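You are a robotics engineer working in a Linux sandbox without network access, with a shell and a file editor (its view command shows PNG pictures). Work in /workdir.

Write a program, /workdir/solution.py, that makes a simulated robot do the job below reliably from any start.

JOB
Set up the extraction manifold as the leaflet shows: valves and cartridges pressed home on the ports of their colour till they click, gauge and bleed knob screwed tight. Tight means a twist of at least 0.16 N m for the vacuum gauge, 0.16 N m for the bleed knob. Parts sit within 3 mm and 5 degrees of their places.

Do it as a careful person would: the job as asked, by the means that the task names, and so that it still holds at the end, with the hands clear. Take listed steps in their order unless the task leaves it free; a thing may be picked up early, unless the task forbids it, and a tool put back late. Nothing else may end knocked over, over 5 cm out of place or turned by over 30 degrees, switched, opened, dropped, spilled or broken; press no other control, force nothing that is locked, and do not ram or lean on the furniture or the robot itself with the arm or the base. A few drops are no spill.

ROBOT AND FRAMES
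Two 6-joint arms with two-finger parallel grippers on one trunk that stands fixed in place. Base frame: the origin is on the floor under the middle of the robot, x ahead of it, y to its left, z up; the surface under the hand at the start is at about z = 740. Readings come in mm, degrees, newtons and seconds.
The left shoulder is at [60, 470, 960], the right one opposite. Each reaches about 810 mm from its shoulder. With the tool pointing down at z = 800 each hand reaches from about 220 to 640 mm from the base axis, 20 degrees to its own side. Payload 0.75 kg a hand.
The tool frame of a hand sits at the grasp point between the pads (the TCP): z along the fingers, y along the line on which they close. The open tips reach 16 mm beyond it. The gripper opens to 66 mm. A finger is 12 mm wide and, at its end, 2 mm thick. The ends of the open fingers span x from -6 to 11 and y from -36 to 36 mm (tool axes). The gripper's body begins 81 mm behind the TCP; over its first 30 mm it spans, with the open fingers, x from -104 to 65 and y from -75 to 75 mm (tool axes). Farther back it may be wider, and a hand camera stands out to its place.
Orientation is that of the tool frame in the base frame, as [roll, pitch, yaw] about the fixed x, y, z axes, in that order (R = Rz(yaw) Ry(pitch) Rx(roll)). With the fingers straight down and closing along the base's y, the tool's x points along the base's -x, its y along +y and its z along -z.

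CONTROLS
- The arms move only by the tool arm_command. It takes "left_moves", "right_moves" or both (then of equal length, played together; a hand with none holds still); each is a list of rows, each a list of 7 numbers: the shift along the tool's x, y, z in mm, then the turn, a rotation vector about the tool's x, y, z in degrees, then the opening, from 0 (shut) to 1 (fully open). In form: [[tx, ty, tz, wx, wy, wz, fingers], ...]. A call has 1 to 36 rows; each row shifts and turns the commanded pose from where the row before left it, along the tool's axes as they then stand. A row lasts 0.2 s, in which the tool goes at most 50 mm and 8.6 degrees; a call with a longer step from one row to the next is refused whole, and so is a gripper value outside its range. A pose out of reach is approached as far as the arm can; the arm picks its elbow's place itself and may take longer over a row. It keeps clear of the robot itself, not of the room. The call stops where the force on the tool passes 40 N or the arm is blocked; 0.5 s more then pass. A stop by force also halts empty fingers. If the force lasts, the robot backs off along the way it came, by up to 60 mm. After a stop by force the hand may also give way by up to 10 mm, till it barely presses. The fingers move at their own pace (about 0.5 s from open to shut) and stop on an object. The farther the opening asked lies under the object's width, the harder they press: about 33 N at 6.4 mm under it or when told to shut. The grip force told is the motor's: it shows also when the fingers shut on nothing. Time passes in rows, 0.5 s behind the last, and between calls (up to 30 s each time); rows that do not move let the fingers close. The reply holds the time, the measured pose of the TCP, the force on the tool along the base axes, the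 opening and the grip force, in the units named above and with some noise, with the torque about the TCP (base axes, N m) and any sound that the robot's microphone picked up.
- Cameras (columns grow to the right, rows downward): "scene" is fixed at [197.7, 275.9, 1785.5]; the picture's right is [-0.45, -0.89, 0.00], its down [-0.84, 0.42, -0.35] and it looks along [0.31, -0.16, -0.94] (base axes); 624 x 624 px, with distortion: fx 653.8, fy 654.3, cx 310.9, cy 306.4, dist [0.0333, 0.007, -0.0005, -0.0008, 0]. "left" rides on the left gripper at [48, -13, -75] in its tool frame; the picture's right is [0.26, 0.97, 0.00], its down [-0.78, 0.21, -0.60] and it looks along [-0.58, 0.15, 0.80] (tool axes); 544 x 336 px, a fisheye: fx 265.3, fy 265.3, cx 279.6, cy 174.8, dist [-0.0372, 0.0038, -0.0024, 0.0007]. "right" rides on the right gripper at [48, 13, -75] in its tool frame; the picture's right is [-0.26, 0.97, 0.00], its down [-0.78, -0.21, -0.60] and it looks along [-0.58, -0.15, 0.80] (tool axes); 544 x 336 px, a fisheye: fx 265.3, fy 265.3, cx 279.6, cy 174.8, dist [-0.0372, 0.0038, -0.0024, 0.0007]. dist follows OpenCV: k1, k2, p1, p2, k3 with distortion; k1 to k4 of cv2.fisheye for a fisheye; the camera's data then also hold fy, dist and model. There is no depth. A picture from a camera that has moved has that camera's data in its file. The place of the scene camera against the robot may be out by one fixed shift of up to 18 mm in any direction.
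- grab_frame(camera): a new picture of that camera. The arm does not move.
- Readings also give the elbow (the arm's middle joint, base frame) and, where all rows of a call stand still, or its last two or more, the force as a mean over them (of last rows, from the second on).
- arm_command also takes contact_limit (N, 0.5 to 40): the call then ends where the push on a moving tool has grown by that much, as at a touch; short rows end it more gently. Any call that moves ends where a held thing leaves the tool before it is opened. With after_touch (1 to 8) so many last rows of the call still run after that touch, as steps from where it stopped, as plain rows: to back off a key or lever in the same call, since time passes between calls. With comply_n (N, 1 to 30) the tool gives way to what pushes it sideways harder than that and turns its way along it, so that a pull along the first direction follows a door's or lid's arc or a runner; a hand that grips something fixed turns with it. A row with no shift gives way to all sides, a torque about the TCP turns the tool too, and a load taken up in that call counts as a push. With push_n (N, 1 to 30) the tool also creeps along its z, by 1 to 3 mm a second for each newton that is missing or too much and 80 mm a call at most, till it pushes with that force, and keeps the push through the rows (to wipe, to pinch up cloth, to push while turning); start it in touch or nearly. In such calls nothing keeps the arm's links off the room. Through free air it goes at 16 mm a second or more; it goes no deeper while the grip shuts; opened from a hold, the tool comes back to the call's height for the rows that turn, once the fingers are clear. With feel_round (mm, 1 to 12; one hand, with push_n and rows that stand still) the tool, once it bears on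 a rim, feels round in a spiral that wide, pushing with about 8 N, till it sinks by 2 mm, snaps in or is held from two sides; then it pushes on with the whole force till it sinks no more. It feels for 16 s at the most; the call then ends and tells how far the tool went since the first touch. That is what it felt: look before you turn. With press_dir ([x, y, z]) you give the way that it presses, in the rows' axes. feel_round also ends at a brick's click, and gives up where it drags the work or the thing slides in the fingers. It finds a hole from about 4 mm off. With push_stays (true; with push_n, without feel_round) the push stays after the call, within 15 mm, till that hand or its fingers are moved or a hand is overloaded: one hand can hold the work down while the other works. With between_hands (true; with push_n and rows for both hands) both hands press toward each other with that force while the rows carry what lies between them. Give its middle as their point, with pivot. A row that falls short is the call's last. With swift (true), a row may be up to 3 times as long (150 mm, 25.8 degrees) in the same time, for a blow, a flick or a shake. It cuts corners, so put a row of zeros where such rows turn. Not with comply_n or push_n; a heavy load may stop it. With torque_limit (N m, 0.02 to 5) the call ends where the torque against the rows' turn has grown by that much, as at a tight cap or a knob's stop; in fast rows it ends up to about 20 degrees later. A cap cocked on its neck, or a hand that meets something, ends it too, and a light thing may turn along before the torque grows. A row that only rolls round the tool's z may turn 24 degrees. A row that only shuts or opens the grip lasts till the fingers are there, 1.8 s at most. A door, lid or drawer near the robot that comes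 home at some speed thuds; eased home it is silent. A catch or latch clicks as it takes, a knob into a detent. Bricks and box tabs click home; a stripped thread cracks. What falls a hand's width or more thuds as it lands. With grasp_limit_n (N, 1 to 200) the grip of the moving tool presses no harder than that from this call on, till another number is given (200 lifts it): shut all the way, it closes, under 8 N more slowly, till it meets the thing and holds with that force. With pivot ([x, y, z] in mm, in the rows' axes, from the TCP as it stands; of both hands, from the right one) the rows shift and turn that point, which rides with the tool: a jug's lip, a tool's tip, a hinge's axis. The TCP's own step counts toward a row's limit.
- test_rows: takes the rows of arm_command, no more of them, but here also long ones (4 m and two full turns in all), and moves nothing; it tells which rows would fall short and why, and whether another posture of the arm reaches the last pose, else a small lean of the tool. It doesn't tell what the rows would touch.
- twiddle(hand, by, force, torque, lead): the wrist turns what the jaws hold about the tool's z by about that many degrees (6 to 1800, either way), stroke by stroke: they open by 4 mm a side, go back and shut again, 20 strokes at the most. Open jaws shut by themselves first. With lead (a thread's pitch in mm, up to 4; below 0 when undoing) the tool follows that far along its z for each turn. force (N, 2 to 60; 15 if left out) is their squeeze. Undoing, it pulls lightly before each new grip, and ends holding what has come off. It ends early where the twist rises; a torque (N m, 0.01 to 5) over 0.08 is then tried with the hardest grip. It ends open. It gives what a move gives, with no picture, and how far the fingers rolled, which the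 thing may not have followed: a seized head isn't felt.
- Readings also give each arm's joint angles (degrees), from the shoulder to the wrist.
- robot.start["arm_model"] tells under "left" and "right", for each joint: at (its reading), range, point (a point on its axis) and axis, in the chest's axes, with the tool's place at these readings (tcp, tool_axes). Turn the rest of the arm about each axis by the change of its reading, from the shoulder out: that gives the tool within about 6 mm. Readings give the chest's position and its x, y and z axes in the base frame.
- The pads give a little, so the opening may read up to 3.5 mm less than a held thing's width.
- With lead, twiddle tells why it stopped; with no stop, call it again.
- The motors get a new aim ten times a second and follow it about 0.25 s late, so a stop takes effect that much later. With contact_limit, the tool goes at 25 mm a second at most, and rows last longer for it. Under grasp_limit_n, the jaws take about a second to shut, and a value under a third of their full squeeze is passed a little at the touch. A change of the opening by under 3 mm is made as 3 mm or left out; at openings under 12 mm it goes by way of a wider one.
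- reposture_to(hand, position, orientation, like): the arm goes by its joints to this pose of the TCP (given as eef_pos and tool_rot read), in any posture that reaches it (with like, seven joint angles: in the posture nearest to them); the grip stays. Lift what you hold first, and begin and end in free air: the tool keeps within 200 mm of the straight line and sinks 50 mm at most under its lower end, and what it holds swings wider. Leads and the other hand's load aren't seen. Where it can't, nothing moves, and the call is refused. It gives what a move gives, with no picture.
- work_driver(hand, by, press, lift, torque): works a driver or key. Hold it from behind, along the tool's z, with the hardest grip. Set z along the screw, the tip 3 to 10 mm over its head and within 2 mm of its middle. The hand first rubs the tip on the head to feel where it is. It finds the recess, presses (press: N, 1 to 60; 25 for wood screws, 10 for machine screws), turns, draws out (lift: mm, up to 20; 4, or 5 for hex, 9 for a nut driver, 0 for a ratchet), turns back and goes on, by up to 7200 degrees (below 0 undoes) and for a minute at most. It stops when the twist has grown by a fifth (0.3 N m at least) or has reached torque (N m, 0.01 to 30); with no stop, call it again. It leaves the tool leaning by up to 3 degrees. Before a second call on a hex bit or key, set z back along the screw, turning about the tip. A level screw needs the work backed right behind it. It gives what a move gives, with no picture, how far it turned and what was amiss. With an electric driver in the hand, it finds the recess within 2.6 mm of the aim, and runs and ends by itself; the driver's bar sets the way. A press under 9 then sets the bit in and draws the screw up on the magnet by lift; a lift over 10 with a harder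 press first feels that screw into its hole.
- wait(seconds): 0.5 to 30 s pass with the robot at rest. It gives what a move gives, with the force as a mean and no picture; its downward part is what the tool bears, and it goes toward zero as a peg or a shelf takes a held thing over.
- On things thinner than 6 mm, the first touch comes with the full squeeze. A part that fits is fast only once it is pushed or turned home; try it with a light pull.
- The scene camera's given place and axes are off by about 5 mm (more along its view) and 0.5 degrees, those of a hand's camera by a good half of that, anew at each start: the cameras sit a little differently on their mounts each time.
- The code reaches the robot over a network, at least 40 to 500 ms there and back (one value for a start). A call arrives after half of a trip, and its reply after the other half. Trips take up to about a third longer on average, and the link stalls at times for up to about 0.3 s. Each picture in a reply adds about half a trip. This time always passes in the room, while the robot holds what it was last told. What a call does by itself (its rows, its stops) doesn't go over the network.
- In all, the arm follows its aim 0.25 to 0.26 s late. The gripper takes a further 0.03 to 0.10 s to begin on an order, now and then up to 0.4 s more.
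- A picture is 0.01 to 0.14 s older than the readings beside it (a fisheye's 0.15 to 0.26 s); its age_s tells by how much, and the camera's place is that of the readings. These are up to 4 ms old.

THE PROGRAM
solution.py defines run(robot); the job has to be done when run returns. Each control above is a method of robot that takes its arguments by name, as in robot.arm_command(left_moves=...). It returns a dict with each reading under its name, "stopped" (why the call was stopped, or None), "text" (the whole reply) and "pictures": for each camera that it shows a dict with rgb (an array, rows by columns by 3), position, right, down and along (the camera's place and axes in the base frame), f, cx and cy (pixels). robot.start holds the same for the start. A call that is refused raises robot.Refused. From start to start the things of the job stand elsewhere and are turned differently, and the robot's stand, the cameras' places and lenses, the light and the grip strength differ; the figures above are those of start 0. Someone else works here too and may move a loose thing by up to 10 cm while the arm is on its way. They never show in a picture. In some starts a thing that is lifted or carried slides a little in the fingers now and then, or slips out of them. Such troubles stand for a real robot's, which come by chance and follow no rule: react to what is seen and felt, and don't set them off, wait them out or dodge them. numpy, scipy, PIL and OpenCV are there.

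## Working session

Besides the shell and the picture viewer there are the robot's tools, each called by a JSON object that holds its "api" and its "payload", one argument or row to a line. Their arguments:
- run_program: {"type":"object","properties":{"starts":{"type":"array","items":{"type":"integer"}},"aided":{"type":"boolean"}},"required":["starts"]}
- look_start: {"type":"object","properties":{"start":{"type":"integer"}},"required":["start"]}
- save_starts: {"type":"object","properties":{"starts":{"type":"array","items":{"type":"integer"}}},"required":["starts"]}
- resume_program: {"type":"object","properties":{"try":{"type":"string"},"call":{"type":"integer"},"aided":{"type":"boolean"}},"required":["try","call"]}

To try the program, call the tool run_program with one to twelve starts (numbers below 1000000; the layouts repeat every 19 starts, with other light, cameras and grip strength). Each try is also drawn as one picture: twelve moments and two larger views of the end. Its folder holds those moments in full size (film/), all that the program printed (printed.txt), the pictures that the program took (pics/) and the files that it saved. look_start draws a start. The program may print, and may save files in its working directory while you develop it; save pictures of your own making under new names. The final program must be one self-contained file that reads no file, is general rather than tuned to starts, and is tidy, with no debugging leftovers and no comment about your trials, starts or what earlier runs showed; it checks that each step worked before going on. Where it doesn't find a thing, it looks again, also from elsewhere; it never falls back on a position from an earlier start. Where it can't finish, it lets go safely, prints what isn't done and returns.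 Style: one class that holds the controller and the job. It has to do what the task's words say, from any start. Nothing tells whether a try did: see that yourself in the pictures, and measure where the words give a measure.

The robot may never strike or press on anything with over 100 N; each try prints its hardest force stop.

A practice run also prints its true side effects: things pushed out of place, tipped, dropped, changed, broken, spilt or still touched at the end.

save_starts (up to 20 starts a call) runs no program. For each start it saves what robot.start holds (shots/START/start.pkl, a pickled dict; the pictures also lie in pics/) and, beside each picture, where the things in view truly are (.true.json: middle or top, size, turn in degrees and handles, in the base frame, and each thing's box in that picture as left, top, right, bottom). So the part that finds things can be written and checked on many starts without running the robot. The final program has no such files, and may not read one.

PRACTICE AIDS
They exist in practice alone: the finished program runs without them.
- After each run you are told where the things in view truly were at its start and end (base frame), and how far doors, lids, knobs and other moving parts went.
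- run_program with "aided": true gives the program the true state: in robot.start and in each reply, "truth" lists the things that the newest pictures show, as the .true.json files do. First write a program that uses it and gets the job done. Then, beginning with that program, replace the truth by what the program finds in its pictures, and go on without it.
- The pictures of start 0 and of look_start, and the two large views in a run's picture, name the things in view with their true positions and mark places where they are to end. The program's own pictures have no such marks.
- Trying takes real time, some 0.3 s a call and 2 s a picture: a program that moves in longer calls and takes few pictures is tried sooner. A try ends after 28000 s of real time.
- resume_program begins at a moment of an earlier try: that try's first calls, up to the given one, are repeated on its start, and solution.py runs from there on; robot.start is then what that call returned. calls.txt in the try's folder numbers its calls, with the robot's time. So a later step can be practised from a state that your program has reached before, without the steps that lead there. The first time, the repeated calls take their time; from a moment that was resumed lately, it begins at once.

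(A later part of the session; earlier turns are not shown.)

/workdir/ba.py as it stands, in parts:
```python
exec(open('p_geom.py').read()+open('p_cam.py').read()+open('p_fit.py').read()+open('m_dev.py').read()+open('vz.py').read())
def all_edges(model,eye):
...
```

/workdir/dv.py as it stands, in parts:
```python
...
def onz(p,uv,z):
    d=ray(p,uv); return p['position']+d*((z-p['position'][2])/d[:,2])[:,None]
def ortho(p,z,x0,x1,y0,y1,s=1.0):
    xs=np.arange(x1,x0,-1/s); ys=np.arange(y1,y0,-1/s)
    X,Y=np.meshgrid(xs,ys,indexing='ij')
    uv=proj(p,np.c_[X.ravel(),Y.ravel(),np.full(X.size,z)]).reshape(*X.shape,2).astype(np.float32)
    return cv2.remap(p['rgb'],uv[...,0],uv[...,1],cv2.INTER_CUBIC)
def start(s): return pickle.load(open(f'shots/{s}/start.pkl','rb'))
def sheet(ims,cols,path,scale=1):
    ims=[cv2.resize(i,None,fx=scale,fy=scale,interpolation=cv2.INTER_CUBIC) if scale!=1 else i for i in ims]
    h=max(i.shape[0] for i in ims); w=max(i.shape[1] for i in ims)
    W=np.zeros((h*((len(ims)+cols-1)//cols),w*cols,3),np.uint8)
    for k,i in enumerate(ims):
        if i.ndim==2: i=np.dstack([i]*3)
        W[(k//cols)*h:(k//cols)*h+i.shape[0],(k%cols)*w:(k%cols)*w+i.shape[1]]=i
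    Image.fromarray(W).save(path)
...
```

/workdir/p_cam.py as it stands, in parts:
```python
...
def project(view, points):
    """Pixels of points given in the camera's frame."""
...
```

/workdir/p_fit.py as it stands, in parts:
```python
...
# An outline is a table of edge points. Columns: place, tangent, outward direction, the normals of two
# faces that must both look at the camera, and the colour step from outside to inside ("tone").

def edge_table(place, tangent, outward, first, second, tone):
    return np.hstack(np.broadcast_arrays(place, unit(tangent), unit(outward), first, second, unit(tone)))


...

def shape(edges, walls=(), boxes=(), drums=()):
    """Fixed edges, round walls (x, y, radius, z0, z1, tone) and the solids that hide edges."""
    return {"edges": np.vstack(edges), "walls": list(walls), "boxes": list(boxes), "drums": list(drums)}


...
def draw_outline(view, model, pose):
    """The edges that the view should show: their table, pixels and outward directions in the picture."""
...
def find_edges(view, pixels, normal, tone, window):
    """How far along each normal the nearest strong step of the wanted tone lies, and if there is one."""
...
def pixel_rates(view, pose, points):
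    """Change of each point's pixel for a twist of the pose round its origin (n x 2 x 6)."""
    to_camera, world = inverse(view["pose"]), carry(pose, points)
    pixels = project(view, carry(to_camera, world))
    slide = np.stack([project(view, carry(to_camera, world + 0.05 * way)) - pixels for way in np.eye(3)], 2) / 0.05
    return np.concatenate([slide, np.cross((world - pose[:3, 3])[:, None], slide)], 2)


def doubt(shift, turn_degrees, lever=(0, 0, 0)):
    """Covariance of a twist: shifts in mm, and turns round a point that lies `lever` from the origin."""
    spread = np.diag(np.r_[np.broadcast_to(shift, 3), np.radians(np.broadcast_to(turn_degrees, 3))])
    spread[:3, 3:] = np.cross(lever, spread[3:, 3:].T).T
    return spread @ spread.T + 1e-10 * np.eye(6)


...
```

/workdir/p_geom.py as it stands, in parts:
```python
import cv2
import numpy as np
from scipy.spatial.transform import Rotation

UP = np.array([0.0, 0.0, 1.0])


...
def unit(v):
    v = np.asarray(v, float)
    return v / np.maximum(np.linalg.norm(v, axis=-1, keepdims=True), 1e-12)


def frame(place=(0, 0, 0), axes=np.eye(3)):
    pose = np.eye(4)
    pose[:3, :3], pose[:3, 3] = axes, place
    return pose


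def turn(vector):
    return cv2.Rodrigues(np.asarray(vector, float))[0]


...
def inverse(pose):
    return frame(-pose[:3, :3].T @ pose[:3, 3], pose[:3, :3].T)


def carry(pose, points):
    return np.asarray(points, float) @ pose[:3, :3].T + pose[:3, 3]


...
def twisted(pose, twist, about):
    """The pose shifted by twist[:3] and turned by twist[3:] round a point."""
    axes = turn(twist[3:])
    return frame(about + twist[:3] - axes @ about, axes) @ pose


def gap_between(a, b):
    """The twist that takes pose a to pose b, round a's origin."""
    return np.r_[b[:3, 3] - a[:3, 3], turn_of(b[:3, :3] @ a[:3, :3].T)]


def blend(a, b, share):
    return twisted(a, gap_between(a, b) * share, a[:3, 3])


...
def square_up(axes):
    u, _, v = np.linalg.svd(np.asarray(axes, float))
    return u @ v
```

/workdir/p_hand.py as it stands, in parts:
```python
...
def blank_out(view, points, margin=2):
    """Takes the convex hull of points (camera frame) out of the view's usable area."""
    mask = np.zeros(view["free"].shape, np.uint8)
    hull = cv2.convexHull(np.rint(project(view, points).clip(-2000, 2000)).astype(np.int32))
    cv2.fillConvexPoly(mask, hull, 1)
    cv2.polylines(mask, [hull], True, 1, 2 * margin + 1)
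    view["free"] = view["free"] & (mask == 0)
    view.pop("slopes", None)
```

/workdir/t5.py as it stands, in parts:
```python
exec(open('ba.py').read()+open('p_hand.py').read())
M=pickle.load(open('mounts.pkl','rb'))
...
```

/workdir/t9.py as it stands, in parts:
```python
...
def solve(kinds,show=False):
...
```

View /workdir/v/a.png

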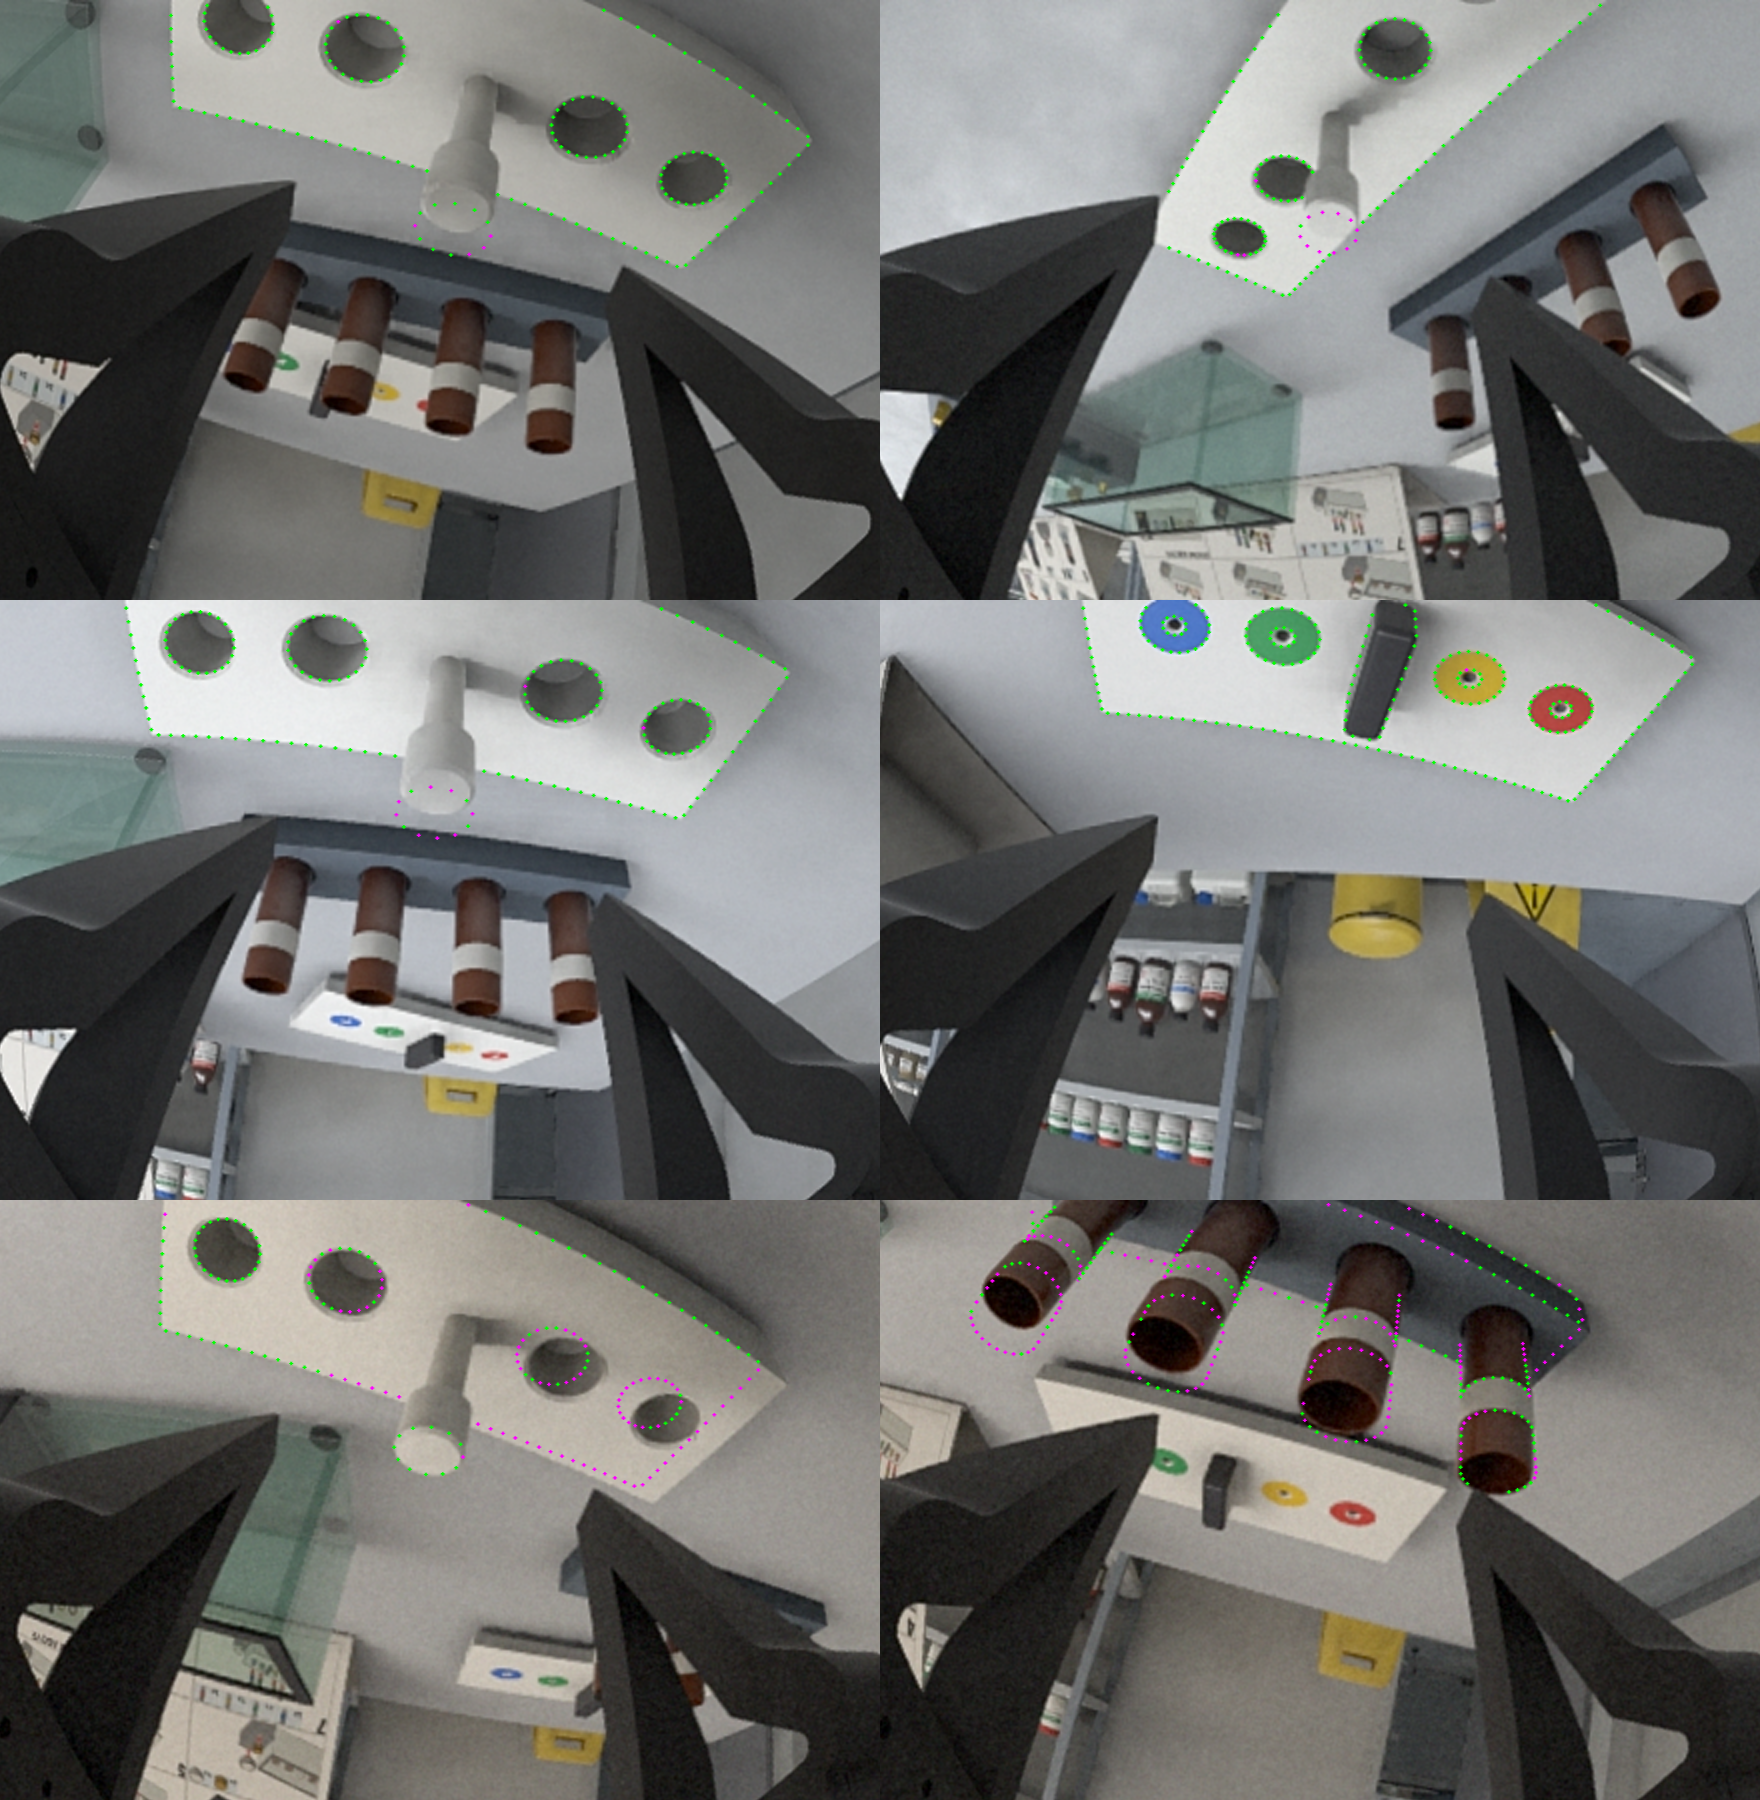

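```bash
cd /workdir && mkdir -p old && cp p_*.py old/ && python3 - <<'EOF'
s=open('p_geom.py').read()
s=s.replace("import cv2\n","import itertools\n\nimport cv2\n")
s=s.replace("UP = np.array([0.0, 0.0, 1.0])","UP = np.array([0.0, 0.0, 1.0])\nTABLE = 740.0")
s=s.replace('''def blend(a, b, share):''','''def nudged(pose, twist):
    """The pose moved by a twist given in its own axes."""
    return pose @ frame(twist[:3], turn(twist[3:]))


def lever(a, b):
    """Takes a twist round pose a's origin to the same twist round pose b's origin."""
    matrix = np.eye(6)
    matrix[:3, 3:] = np.cross(np.eye(3), b[:3, 3] - a[:3, 3]).T
    return matrix


def spin(pose):
    """Takes a twist in the pose's own axes to the outer axes."""
    return np.kron(np.eye(2), pose[:3, :3])


def blend(a, b, share):''')
s+='''

def doubt(shift, turn_degrees):
    """Covariance of a twist with independent shifts (mm) and turns."""
    return np.diag(np.r_[np.broadcast_to(shift, 3), np.radians(np.broadcast_to(turn_degrees, 3))] ** 2 + 1e-12)


# ---------------------------------------------------------------- an arm's joints (radians)

def make_chain(model, chest):
    real = [0, 1, 3, 4, 5, 6]
    points = carry(chest, np.array(model["point"])[real])
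    tool = chest @ frame(model["tcp"], square_up(np.array(model["tool_axes"]).T))
    return {"real": real, "at": np.radians(model["at"])[real], "range": np.radians(model["range"])[real],
            "points": points, "axes": unit(np.array(model["axis"])[real]) @ chest[:3, :3].T, "tool": tool,
            "shoulder": points[1], "wrist": carry(inverse(tool), points[4]),
            "span": np.linalg.norm(points[2] - points[1]) + np.linalg.norm(points[4] - points[2])}


def forward(chain, joints):
    """The tool's pose and its twist for a turn of each joint."""
    pose, axes, points = np.eye(4), [], []
    for axis, point, angle in zip(chain["axes"], chain["points"], joints - chain["at"]):
        axes.append(pose[:3, :3] @ axis)
        points.append(carry(pose, point))
        swing = turn(axis * angle)
        pose = pose @ frame(point - swing @ point, swing)
    pose = pose @ chain["tool"]
    return pose, np.vstack([np.cross(axes, pose[:3, 3] - np.array(points)).T, np.transpose(axes)])


def backward(chain, goal, joints):
    """The joints for a pose, nearest to the given ones."""
    scale = np.array([1, 1, 1, 150, 150, 150.0])
    for _ in range(40):
        pose, rates = forward(chain, joints)
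        miss, rates = gap_between(pose, goal) * scale, rates * scale[:, None]
        if np.abs(miss).max() < 2e-3:
            break
        step = np.linalg.solve(rates.T @ rates + 4 * np.eye(6), rates.T @ miss)
        joints = joints + step / max(1.0, np.abs(step).max() / 0.3)
    return joints
'''
open('p_geom.py','w').write(s)

s=open('p_fit.py').read()
s=s[:s.index("def doubt(")]
s=s.replace('''def shape(edges, walls=(), boxes=(), drums=()):
    """Fixed edges, round walls (x, y, radius, z0, z1, tone) and the solids that hide edges."""
    return {"edges": np.vstack(edges), "walls": list(walls), "boxes": list(boxes), "drums": list(drums)}
''','''def shape(edges, walls=(), boxes=(), drums=(), glass=()):
    """Fixed edges, round walls (x, y, radius, z0, z1, tone) and solids; all but glass ones hide edges."""
    return {"edges": np.vstack(edges), "walls": list(walls), "boxes": list(boxes), "drums": list(drums),
            "glass": list(glass)}


def joined(model, parts):
    """A model with upright parts (model, place) standing in it."""
    whole = {key: list(value) for key, value in model.items()}
    whole["edges"] = np.vstack([model["edges"]] + [part["edges"] + np.r_[at, np.zeros(15)] for part, at in parts])
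    for part, (x, y, z) in parts:
        for key in ("walls", "drums"):
            whole[key] += [(a + x, b + y, r, z0 + z, z1 + z, *rest) for a, b, r, z0, z1, *rest in part[key]]
        whole["boxes"] += [tuple(np.array(box) + np.repeat([x, y, z], 2)) for box in part["boxes"]]
    return whole
''')
s+='''def agreement(view, tone, way):
    """A padded map of how well each pixel's surroundings show a step of this tone in one of 16 directions."""
    maps = view.setdefault("maps", {})
    if tone not in maps:
        dy, dx = np.gradient(cv2.GaussianBlur(view["image"] @ np.float32(tone), (0, 0), 1.0))
        weight = view["free"] / (np.hypot(dx, dy) + 0.012)
        maps[tone] = dx * weight, dy * weight
    if (tone, way) not in maps:
        angle = way * np.pi / 8
        agree = np.maximum(-maps[tone][0] * np.cos(angle) - maps[tone][1] * np.sin(angle), 0)
        maps[tone, way] = np.pad((255 * agree ** 4).astype(np.uint16), WIDEST)
    return maps[tone, way]


def search(view, model, guesses, radius):
    """Slides each guess's outline over the picture; gives (score, guess, pixel shift), best first."""
    results, radius = [], int(min(radius, WIDEST))
    for guess in guesses:
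        table, pixels, normal = draw_outline(view, model, guess)
        if len(table) < 8:
            continue
        total = np.zeros((2 * radius + 1, 2 * radius + 1), np.uint16)
        chosen = np.unique(np.linspace(0, len(table) - 1, 150).astype(int))
        ways = np.rint(np.arctan2(normal[chosen, 1], normal[chosen, 0]) * 8 / np.pi).astype(int) % 16
        corners = np.rint(pixels[chosen]).astype(int) + WIDEST - radius
        for tone, way, (u, v) in zip(table[chosen, 15:].tolist(), ways.tolist(), corners.tolist()):
            total += agreement(view, tuple(tone), way)[v:v + 2 * radius + 1, u:u + 2 * radius + 1]
        v, u = np.unravel_index(total.argmax(), total.shape)
        results.append((total[v, u] / 255 / (len(chosen) + 12), guess, np.array([u, v], float) - radius))
    return sorted(results, key=lambda result: -result[0])


def fit(view, model, centre, prior, guess, shift):
    """Fits a pose to the picture's edges, from a shifted guess. Gives it with its covariance and its support."""
    pose, hold = guess, np.linalg.inv(prior)
    table, pixels, _ = draw_outline(view, model, guess)
    for _ in range(3):
        rates = pixel_rates(view, pose, table[:, :3]).reshape(-1, 6)
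        miss = (pixels + shift - project(view, carry(inverse(view["pose"]) @ pose, table[:, :3]))).ravel()
        trust = 3.0 / (len(table) + 1)
        step = np.linalg.solve(trust * rates.T @ rates + hold, trust * rates.T @ miss + hold @ gap_between(pose, centre))
        pose = twisted(pose, step, pose[:3, 3])
    for window in (6, 5, 4, 3, 2, 1.5, 1.5):
        table, pixels, normal = draw_outline(view, model, pose)
        if len(table) < 8:
            return None
        miss, found = find_edges(view, pixels, normal, table[:, 15:], window)
        rates = np.einsum("nk,nkj->nj", normal, pixel_rates(view, pose, table[:, :3]))
        back, step = gap_between(pose, centre), np.zeros(6)
        for scale in (window / 2, window / 3, window / 4):
            weight = found / (1 + ((miss - rates @ step) / max(scale, 0.6)) ** 2) ** 2 / max(scale, 1.2) ** 2
            evidence = rates.T @ (rates * weight[:, None])
            step = np.linalg.solve(evidence + hold, rates.T @ (weight * miss) + hold @ back)
        pose = twisted(pose, step, pose[:3, 3])
    good, away = found & (np.abs(miss - rates @ step) < 1.0), gap_between(pose, centre)
    return {"pose": pose, "doubt": np.linalg.inv(evidence + hold), "share": good.mean(), "count": int(good.sum()),
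            "surprise": away @ hold @ away}


def best_fit(fits):
    return max(filter(None, fits), key=lambda one: one["count"] * one["share"] - 0.5 * one["surprise"], default=None)


def locate(view, model, centre, prior):
    """Tries the shapes that the outline may have under the prior, and fits the most promising ones."""
    points = draw_outline(view, model, centre)[0][:, :3]
    if len(points) < 8:
        return None
    root = np.linalg.cholesky(prior)
    moves = pixel_rates(view, centre, points) @ root
    _, sizes, ways = np.linalg.svd((moves - moves.mean(0)).reshape(-1, 6) / np.sqrt(len(points)), full_matrices=False)
    pitch = 2.5
    while np.prod(2 * np.rint(2.5 * sizes / pitch) + 1) > 300:
        pitch *= 1.15
    grids = [np.arange(-n, n + 1) * pitch / max(size, 1e-6) for size, n in zip(sizes, np.rint(2.5 * sizes / pitch))]
    guesses = [twisted(centre, root @ ways.T @ sigmas, centre[:3, 3])
               for sigmas in itertools.product(*grids) if np.linalg.norm(sigmas) < 3.6]
    ranked = search(view, model, guesses, 3.2 * np.linalg.norm(moves.mean(0), 2) + 2)
    return best_fit(fit(view, model, centre, prior, guess, shift)
                    for _, guess, shift in ranked[:4] + [(0, centre, np.zeros(2))])
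'''
s=s.replace('''the colour step from outside to inside ("tone").
''','''the colour step from outside to inside ("tone").

WIDEST = 110  # the farthest that an outline is slid, in pixels

''')
open('p_fit.py','w').write(s)
s=open('p_hand.py').read().replace('view.pop("slopes", None)','view.pop("maps", None)')
open('p_hand.py','w').write(s)
EOF
python3 -c "
import pickle; s=pickle.load(open('/workdir/shots/0/start.pkl','rb')); print(s.keys()); print(s['arm_model']['left']); print({k:v for k,v in s['pictures']['left'].items() if k!='rgb'})"
cat > t15.py <<'EOF'
from dv import *
L=[l for l in pickle.load(open('runs/004_start1/log.pkl','rb')) if 'pic' in l]
print([(i,l['tag'],l['cam']) for i,l in enumerate(L)])
L=[l for l in pickle.load(open('runs/005_start2/log.pkl','rb')) if 'pic' in l]
L2=[l for l in pickle.load(open('runs/003_start0/log.pkl','rb')) if 'pic' in l]
print([(i,l['tag'],l['cam']) for i,l in enumerate(L2)])
sheet([L[23]['pic']['rgb'],L[24]['pic']['rgb'],L2[19]['pic']['rgb'],L2[20]['pic']['rgb'],L2[22]['pic']['rgb'],L2[23]['pic']['rgb']],2,'v/a.png',1.6)
EOF
python3 t15.py
```

```text
dict_keys(['stopped', 'text', 'time', 'left_eef_pos', 'left_tool_rot', 'left_contact_force', 'left_wrist_torque', 'left_finger_gap', 'left_grasp_force', 'left_joint angles', 'left_elbow', 'right_eef_pos', 'right_tool_rot', 'right_contact_force', 'right_wrist_torque', 'right_finger_gap', 'right_grasp_force', 'right_joint angles', 'right_elbow', 'chest position', 'chest axes', 'pictures', 'arm_model'])
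{'at': [51.9, 17.37, 0.01, 81.44, 0.12, 82.03, 51.81], 'range': [[-175.0, 175.0], [-104.0, 70.0], [0.0, 0.0], [2.0, 178.0], [-175.0, 175.0], [-105.0, 126.0], [-175.0, 175.0]], 'point': [[60.0, 470.0, -48.0], [60.0, 470.0, 0.0], [60.0, 470.0, 0.0], [150.3, 354.8, 268.6], [272.3, 199.3, 237.9], [333.3, 121.5, 222.6], [332.1, 122.6, 117.9]], 'axis': [[0.0, 0.0, -1.0], [0.7869, 0.6171, 0.0], [0.0, 0.0, 0.0], [0.7869, 0.6171, 0.0], [-0.6098, 0.7776, 0.1531], [0.7867, 0.6173, -0.0021], [0.0106, -0.0102, 0.9999]], 'slides': [False, False, False, False, False, False, False], 'tcp': [331.2, 123.6, 22.9], 'tool_axes': [[-1.0, 0.0004, 0.0098], [0.0005, 0.9999, 0.0102], [-0.0098, 0.0102, -0.9999]]}
{'position': array([ 284.8,  110.6, 1056.9]), 'right': array([-0.2549,  0.9668,  0.0125]), 'down': array([0.7827, 0.1987, 0.5898]), 'along': array([ 0.5678,  0.1602, -0.8074]), 'f': 265.3, 'cx': 279.6, 'cy': 174.8, 'fy': 265.3, 'dist': array([-0.0372,  0.0038, -0.0024,  0.0007]), 'model': 'fisheye', 'age_s': 0.208}
[(0, 'g', 'left'), (1, 'g', 'right'), (2, 'g', 'left'), (3, 'g', 'right'), (4, 'g', 'left'), (5, 'g', 'right'), (6, 'g', 'left'), (7, 'g', 'right'), (8, 'g', 'left'), (9, 'g', 'right'), (10, 'g', 'left'), (11, 'g', 'right'), (12, 'g', 'left'), (13, 'g', 'right'), (14, 'other', 'left'), (15, 'other', 'scene'), (16, 'other', 'left'), (17, 'other', 'scene'), (18, 'other', 'left'), (19, 'other', 'scene'), (20, 'other', 'left'), (21, 'other', 'scene'), (22, 'other', 'left'), (23, 'other', 'scene'), (24, 'other', 'left'), (25, 'other', 'scene'), (26, 'other', 'left'), (27, 'other', 'scene'), (28, 'other', 'left'), (29, 'other', 'scene'), (30, 'other', 'left'), (31, 'other', 'scene'), (32, 'other', 'left'), (33, 'other', 'scene')]
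[(0, '', 'scene'), (1, 'rack', 'left'), (2, 'rack', 'left'), (3, 'rack', 'left'), (4, 'vial', 'left'), (5, 'vial', 'left'), (6, 'vial', 'left'), (7, 'lid', 'left'), (8, 'lid', 'left'), (9, 'lid', 'left'), (10, 'up', 'left'), (11, 'tank', 'left'), (12, 'tank', 'left'), (13, 'tank', 'left'), (14, 'back', 'left'), (15, 'tray', 'right'), (16, 'tray', 'right'), (17, 'tray', 'right'), (18, 'up', 'right'), (19, 'gauge', 'right'), (20, 'gauge', 'right'), (21, 'gauge', 'right'), (22, 'up', 'right'), (23, 'knob', 'right'), (24, 'up', 'right'), (25, 'blk', 'right'), (26, 'blk', 'right'), (27, 'blk', 'right'), (28, 'back', 'right'), (29, 'g', 'right'), (30, 'g', 'right'), (31, 'g', 'right'), (32, 'g', 'right'), (33, 'g', 'right')]
```

View /workdir/v/a.png

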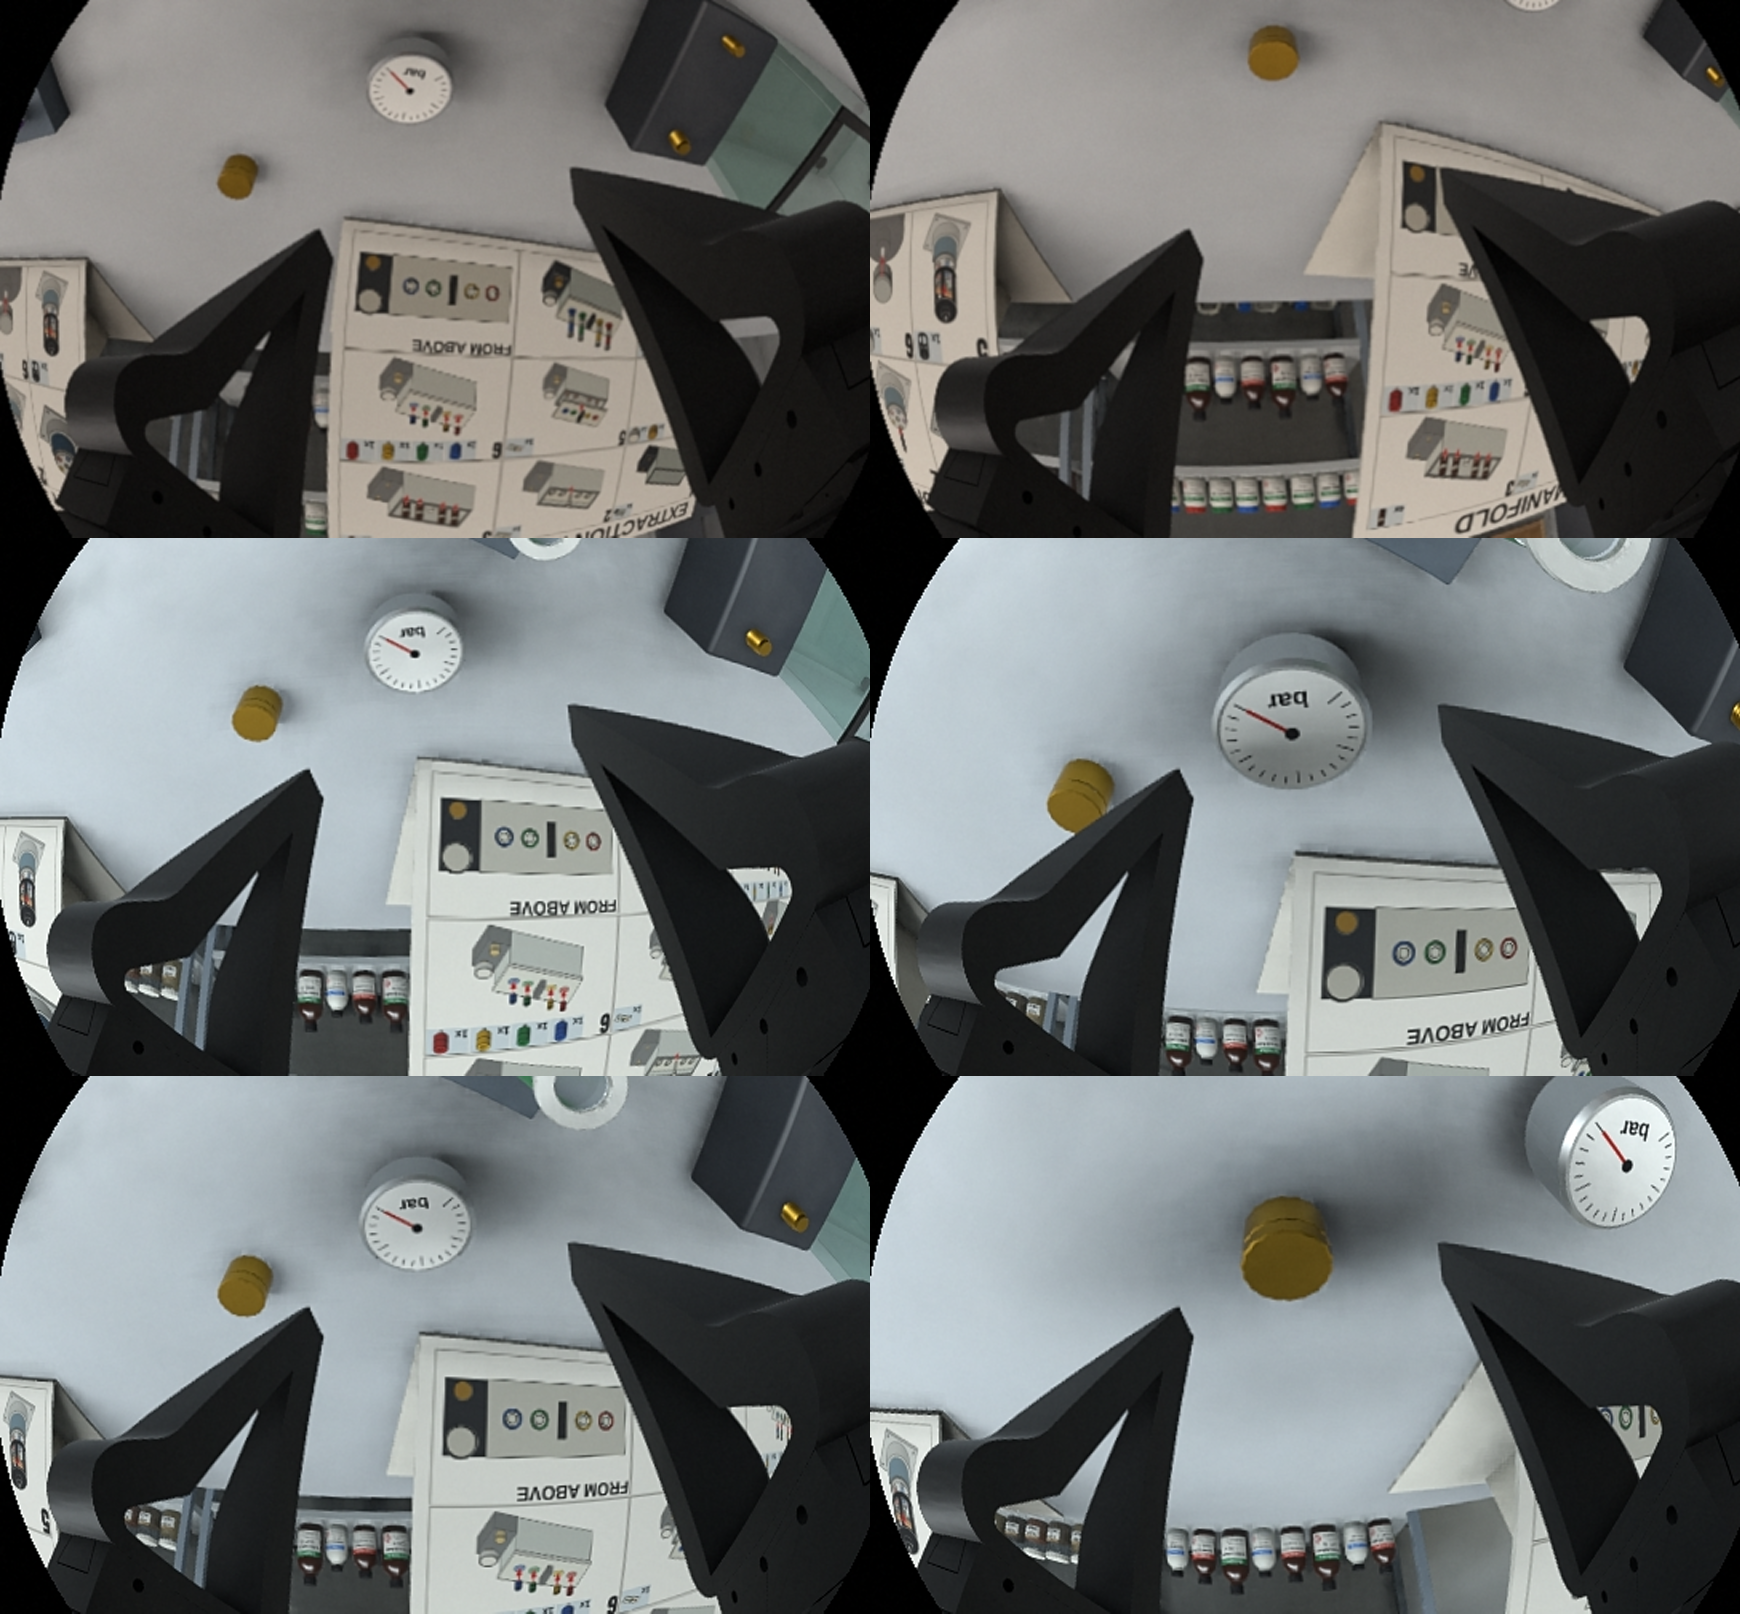

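```bash
cd /workdir && cat > t15.py <<'EOF'
from dv import *
L2=[l for l in pickle.load(open('runs/003_start0/log.pkl','rb')) if 'pic' in l]
ims=[]
for i,uv,z in((20,((1292-870)/1.6,(733-538)/1.6),773),(21,None,773)):
    p=L2[i]['pic']
    if uv is None: ims.append(cv2.resize(p['rgb'],None,fx=1.7,fy=1.7)); continue
    c=onz(p,uv,z)[0]; print(c); ims.append(ortho(p,z,c[0]-25,c[0]+25,c[1]-25,c[1]+25,14))
p=L2[23]['pic']; ims.append(cv2.resize(p['rgb'][50:170,190:330],None,fx=5,fy=5,interpolation=cv2.INTER_CUBIC))
L=[l for l in pickle.load(open('runs/004_start1/log.pkl','rb')) if 'pic' in l]
ims.append(cv2.resize(L[18]['pic']['rgb'],None,fx=1.7,fy=1.7))
sheet(ims,2,'v/a.png')
EOF
python3 t15.py
```

```text
[ 614.19 -229.72  773.  ]
```

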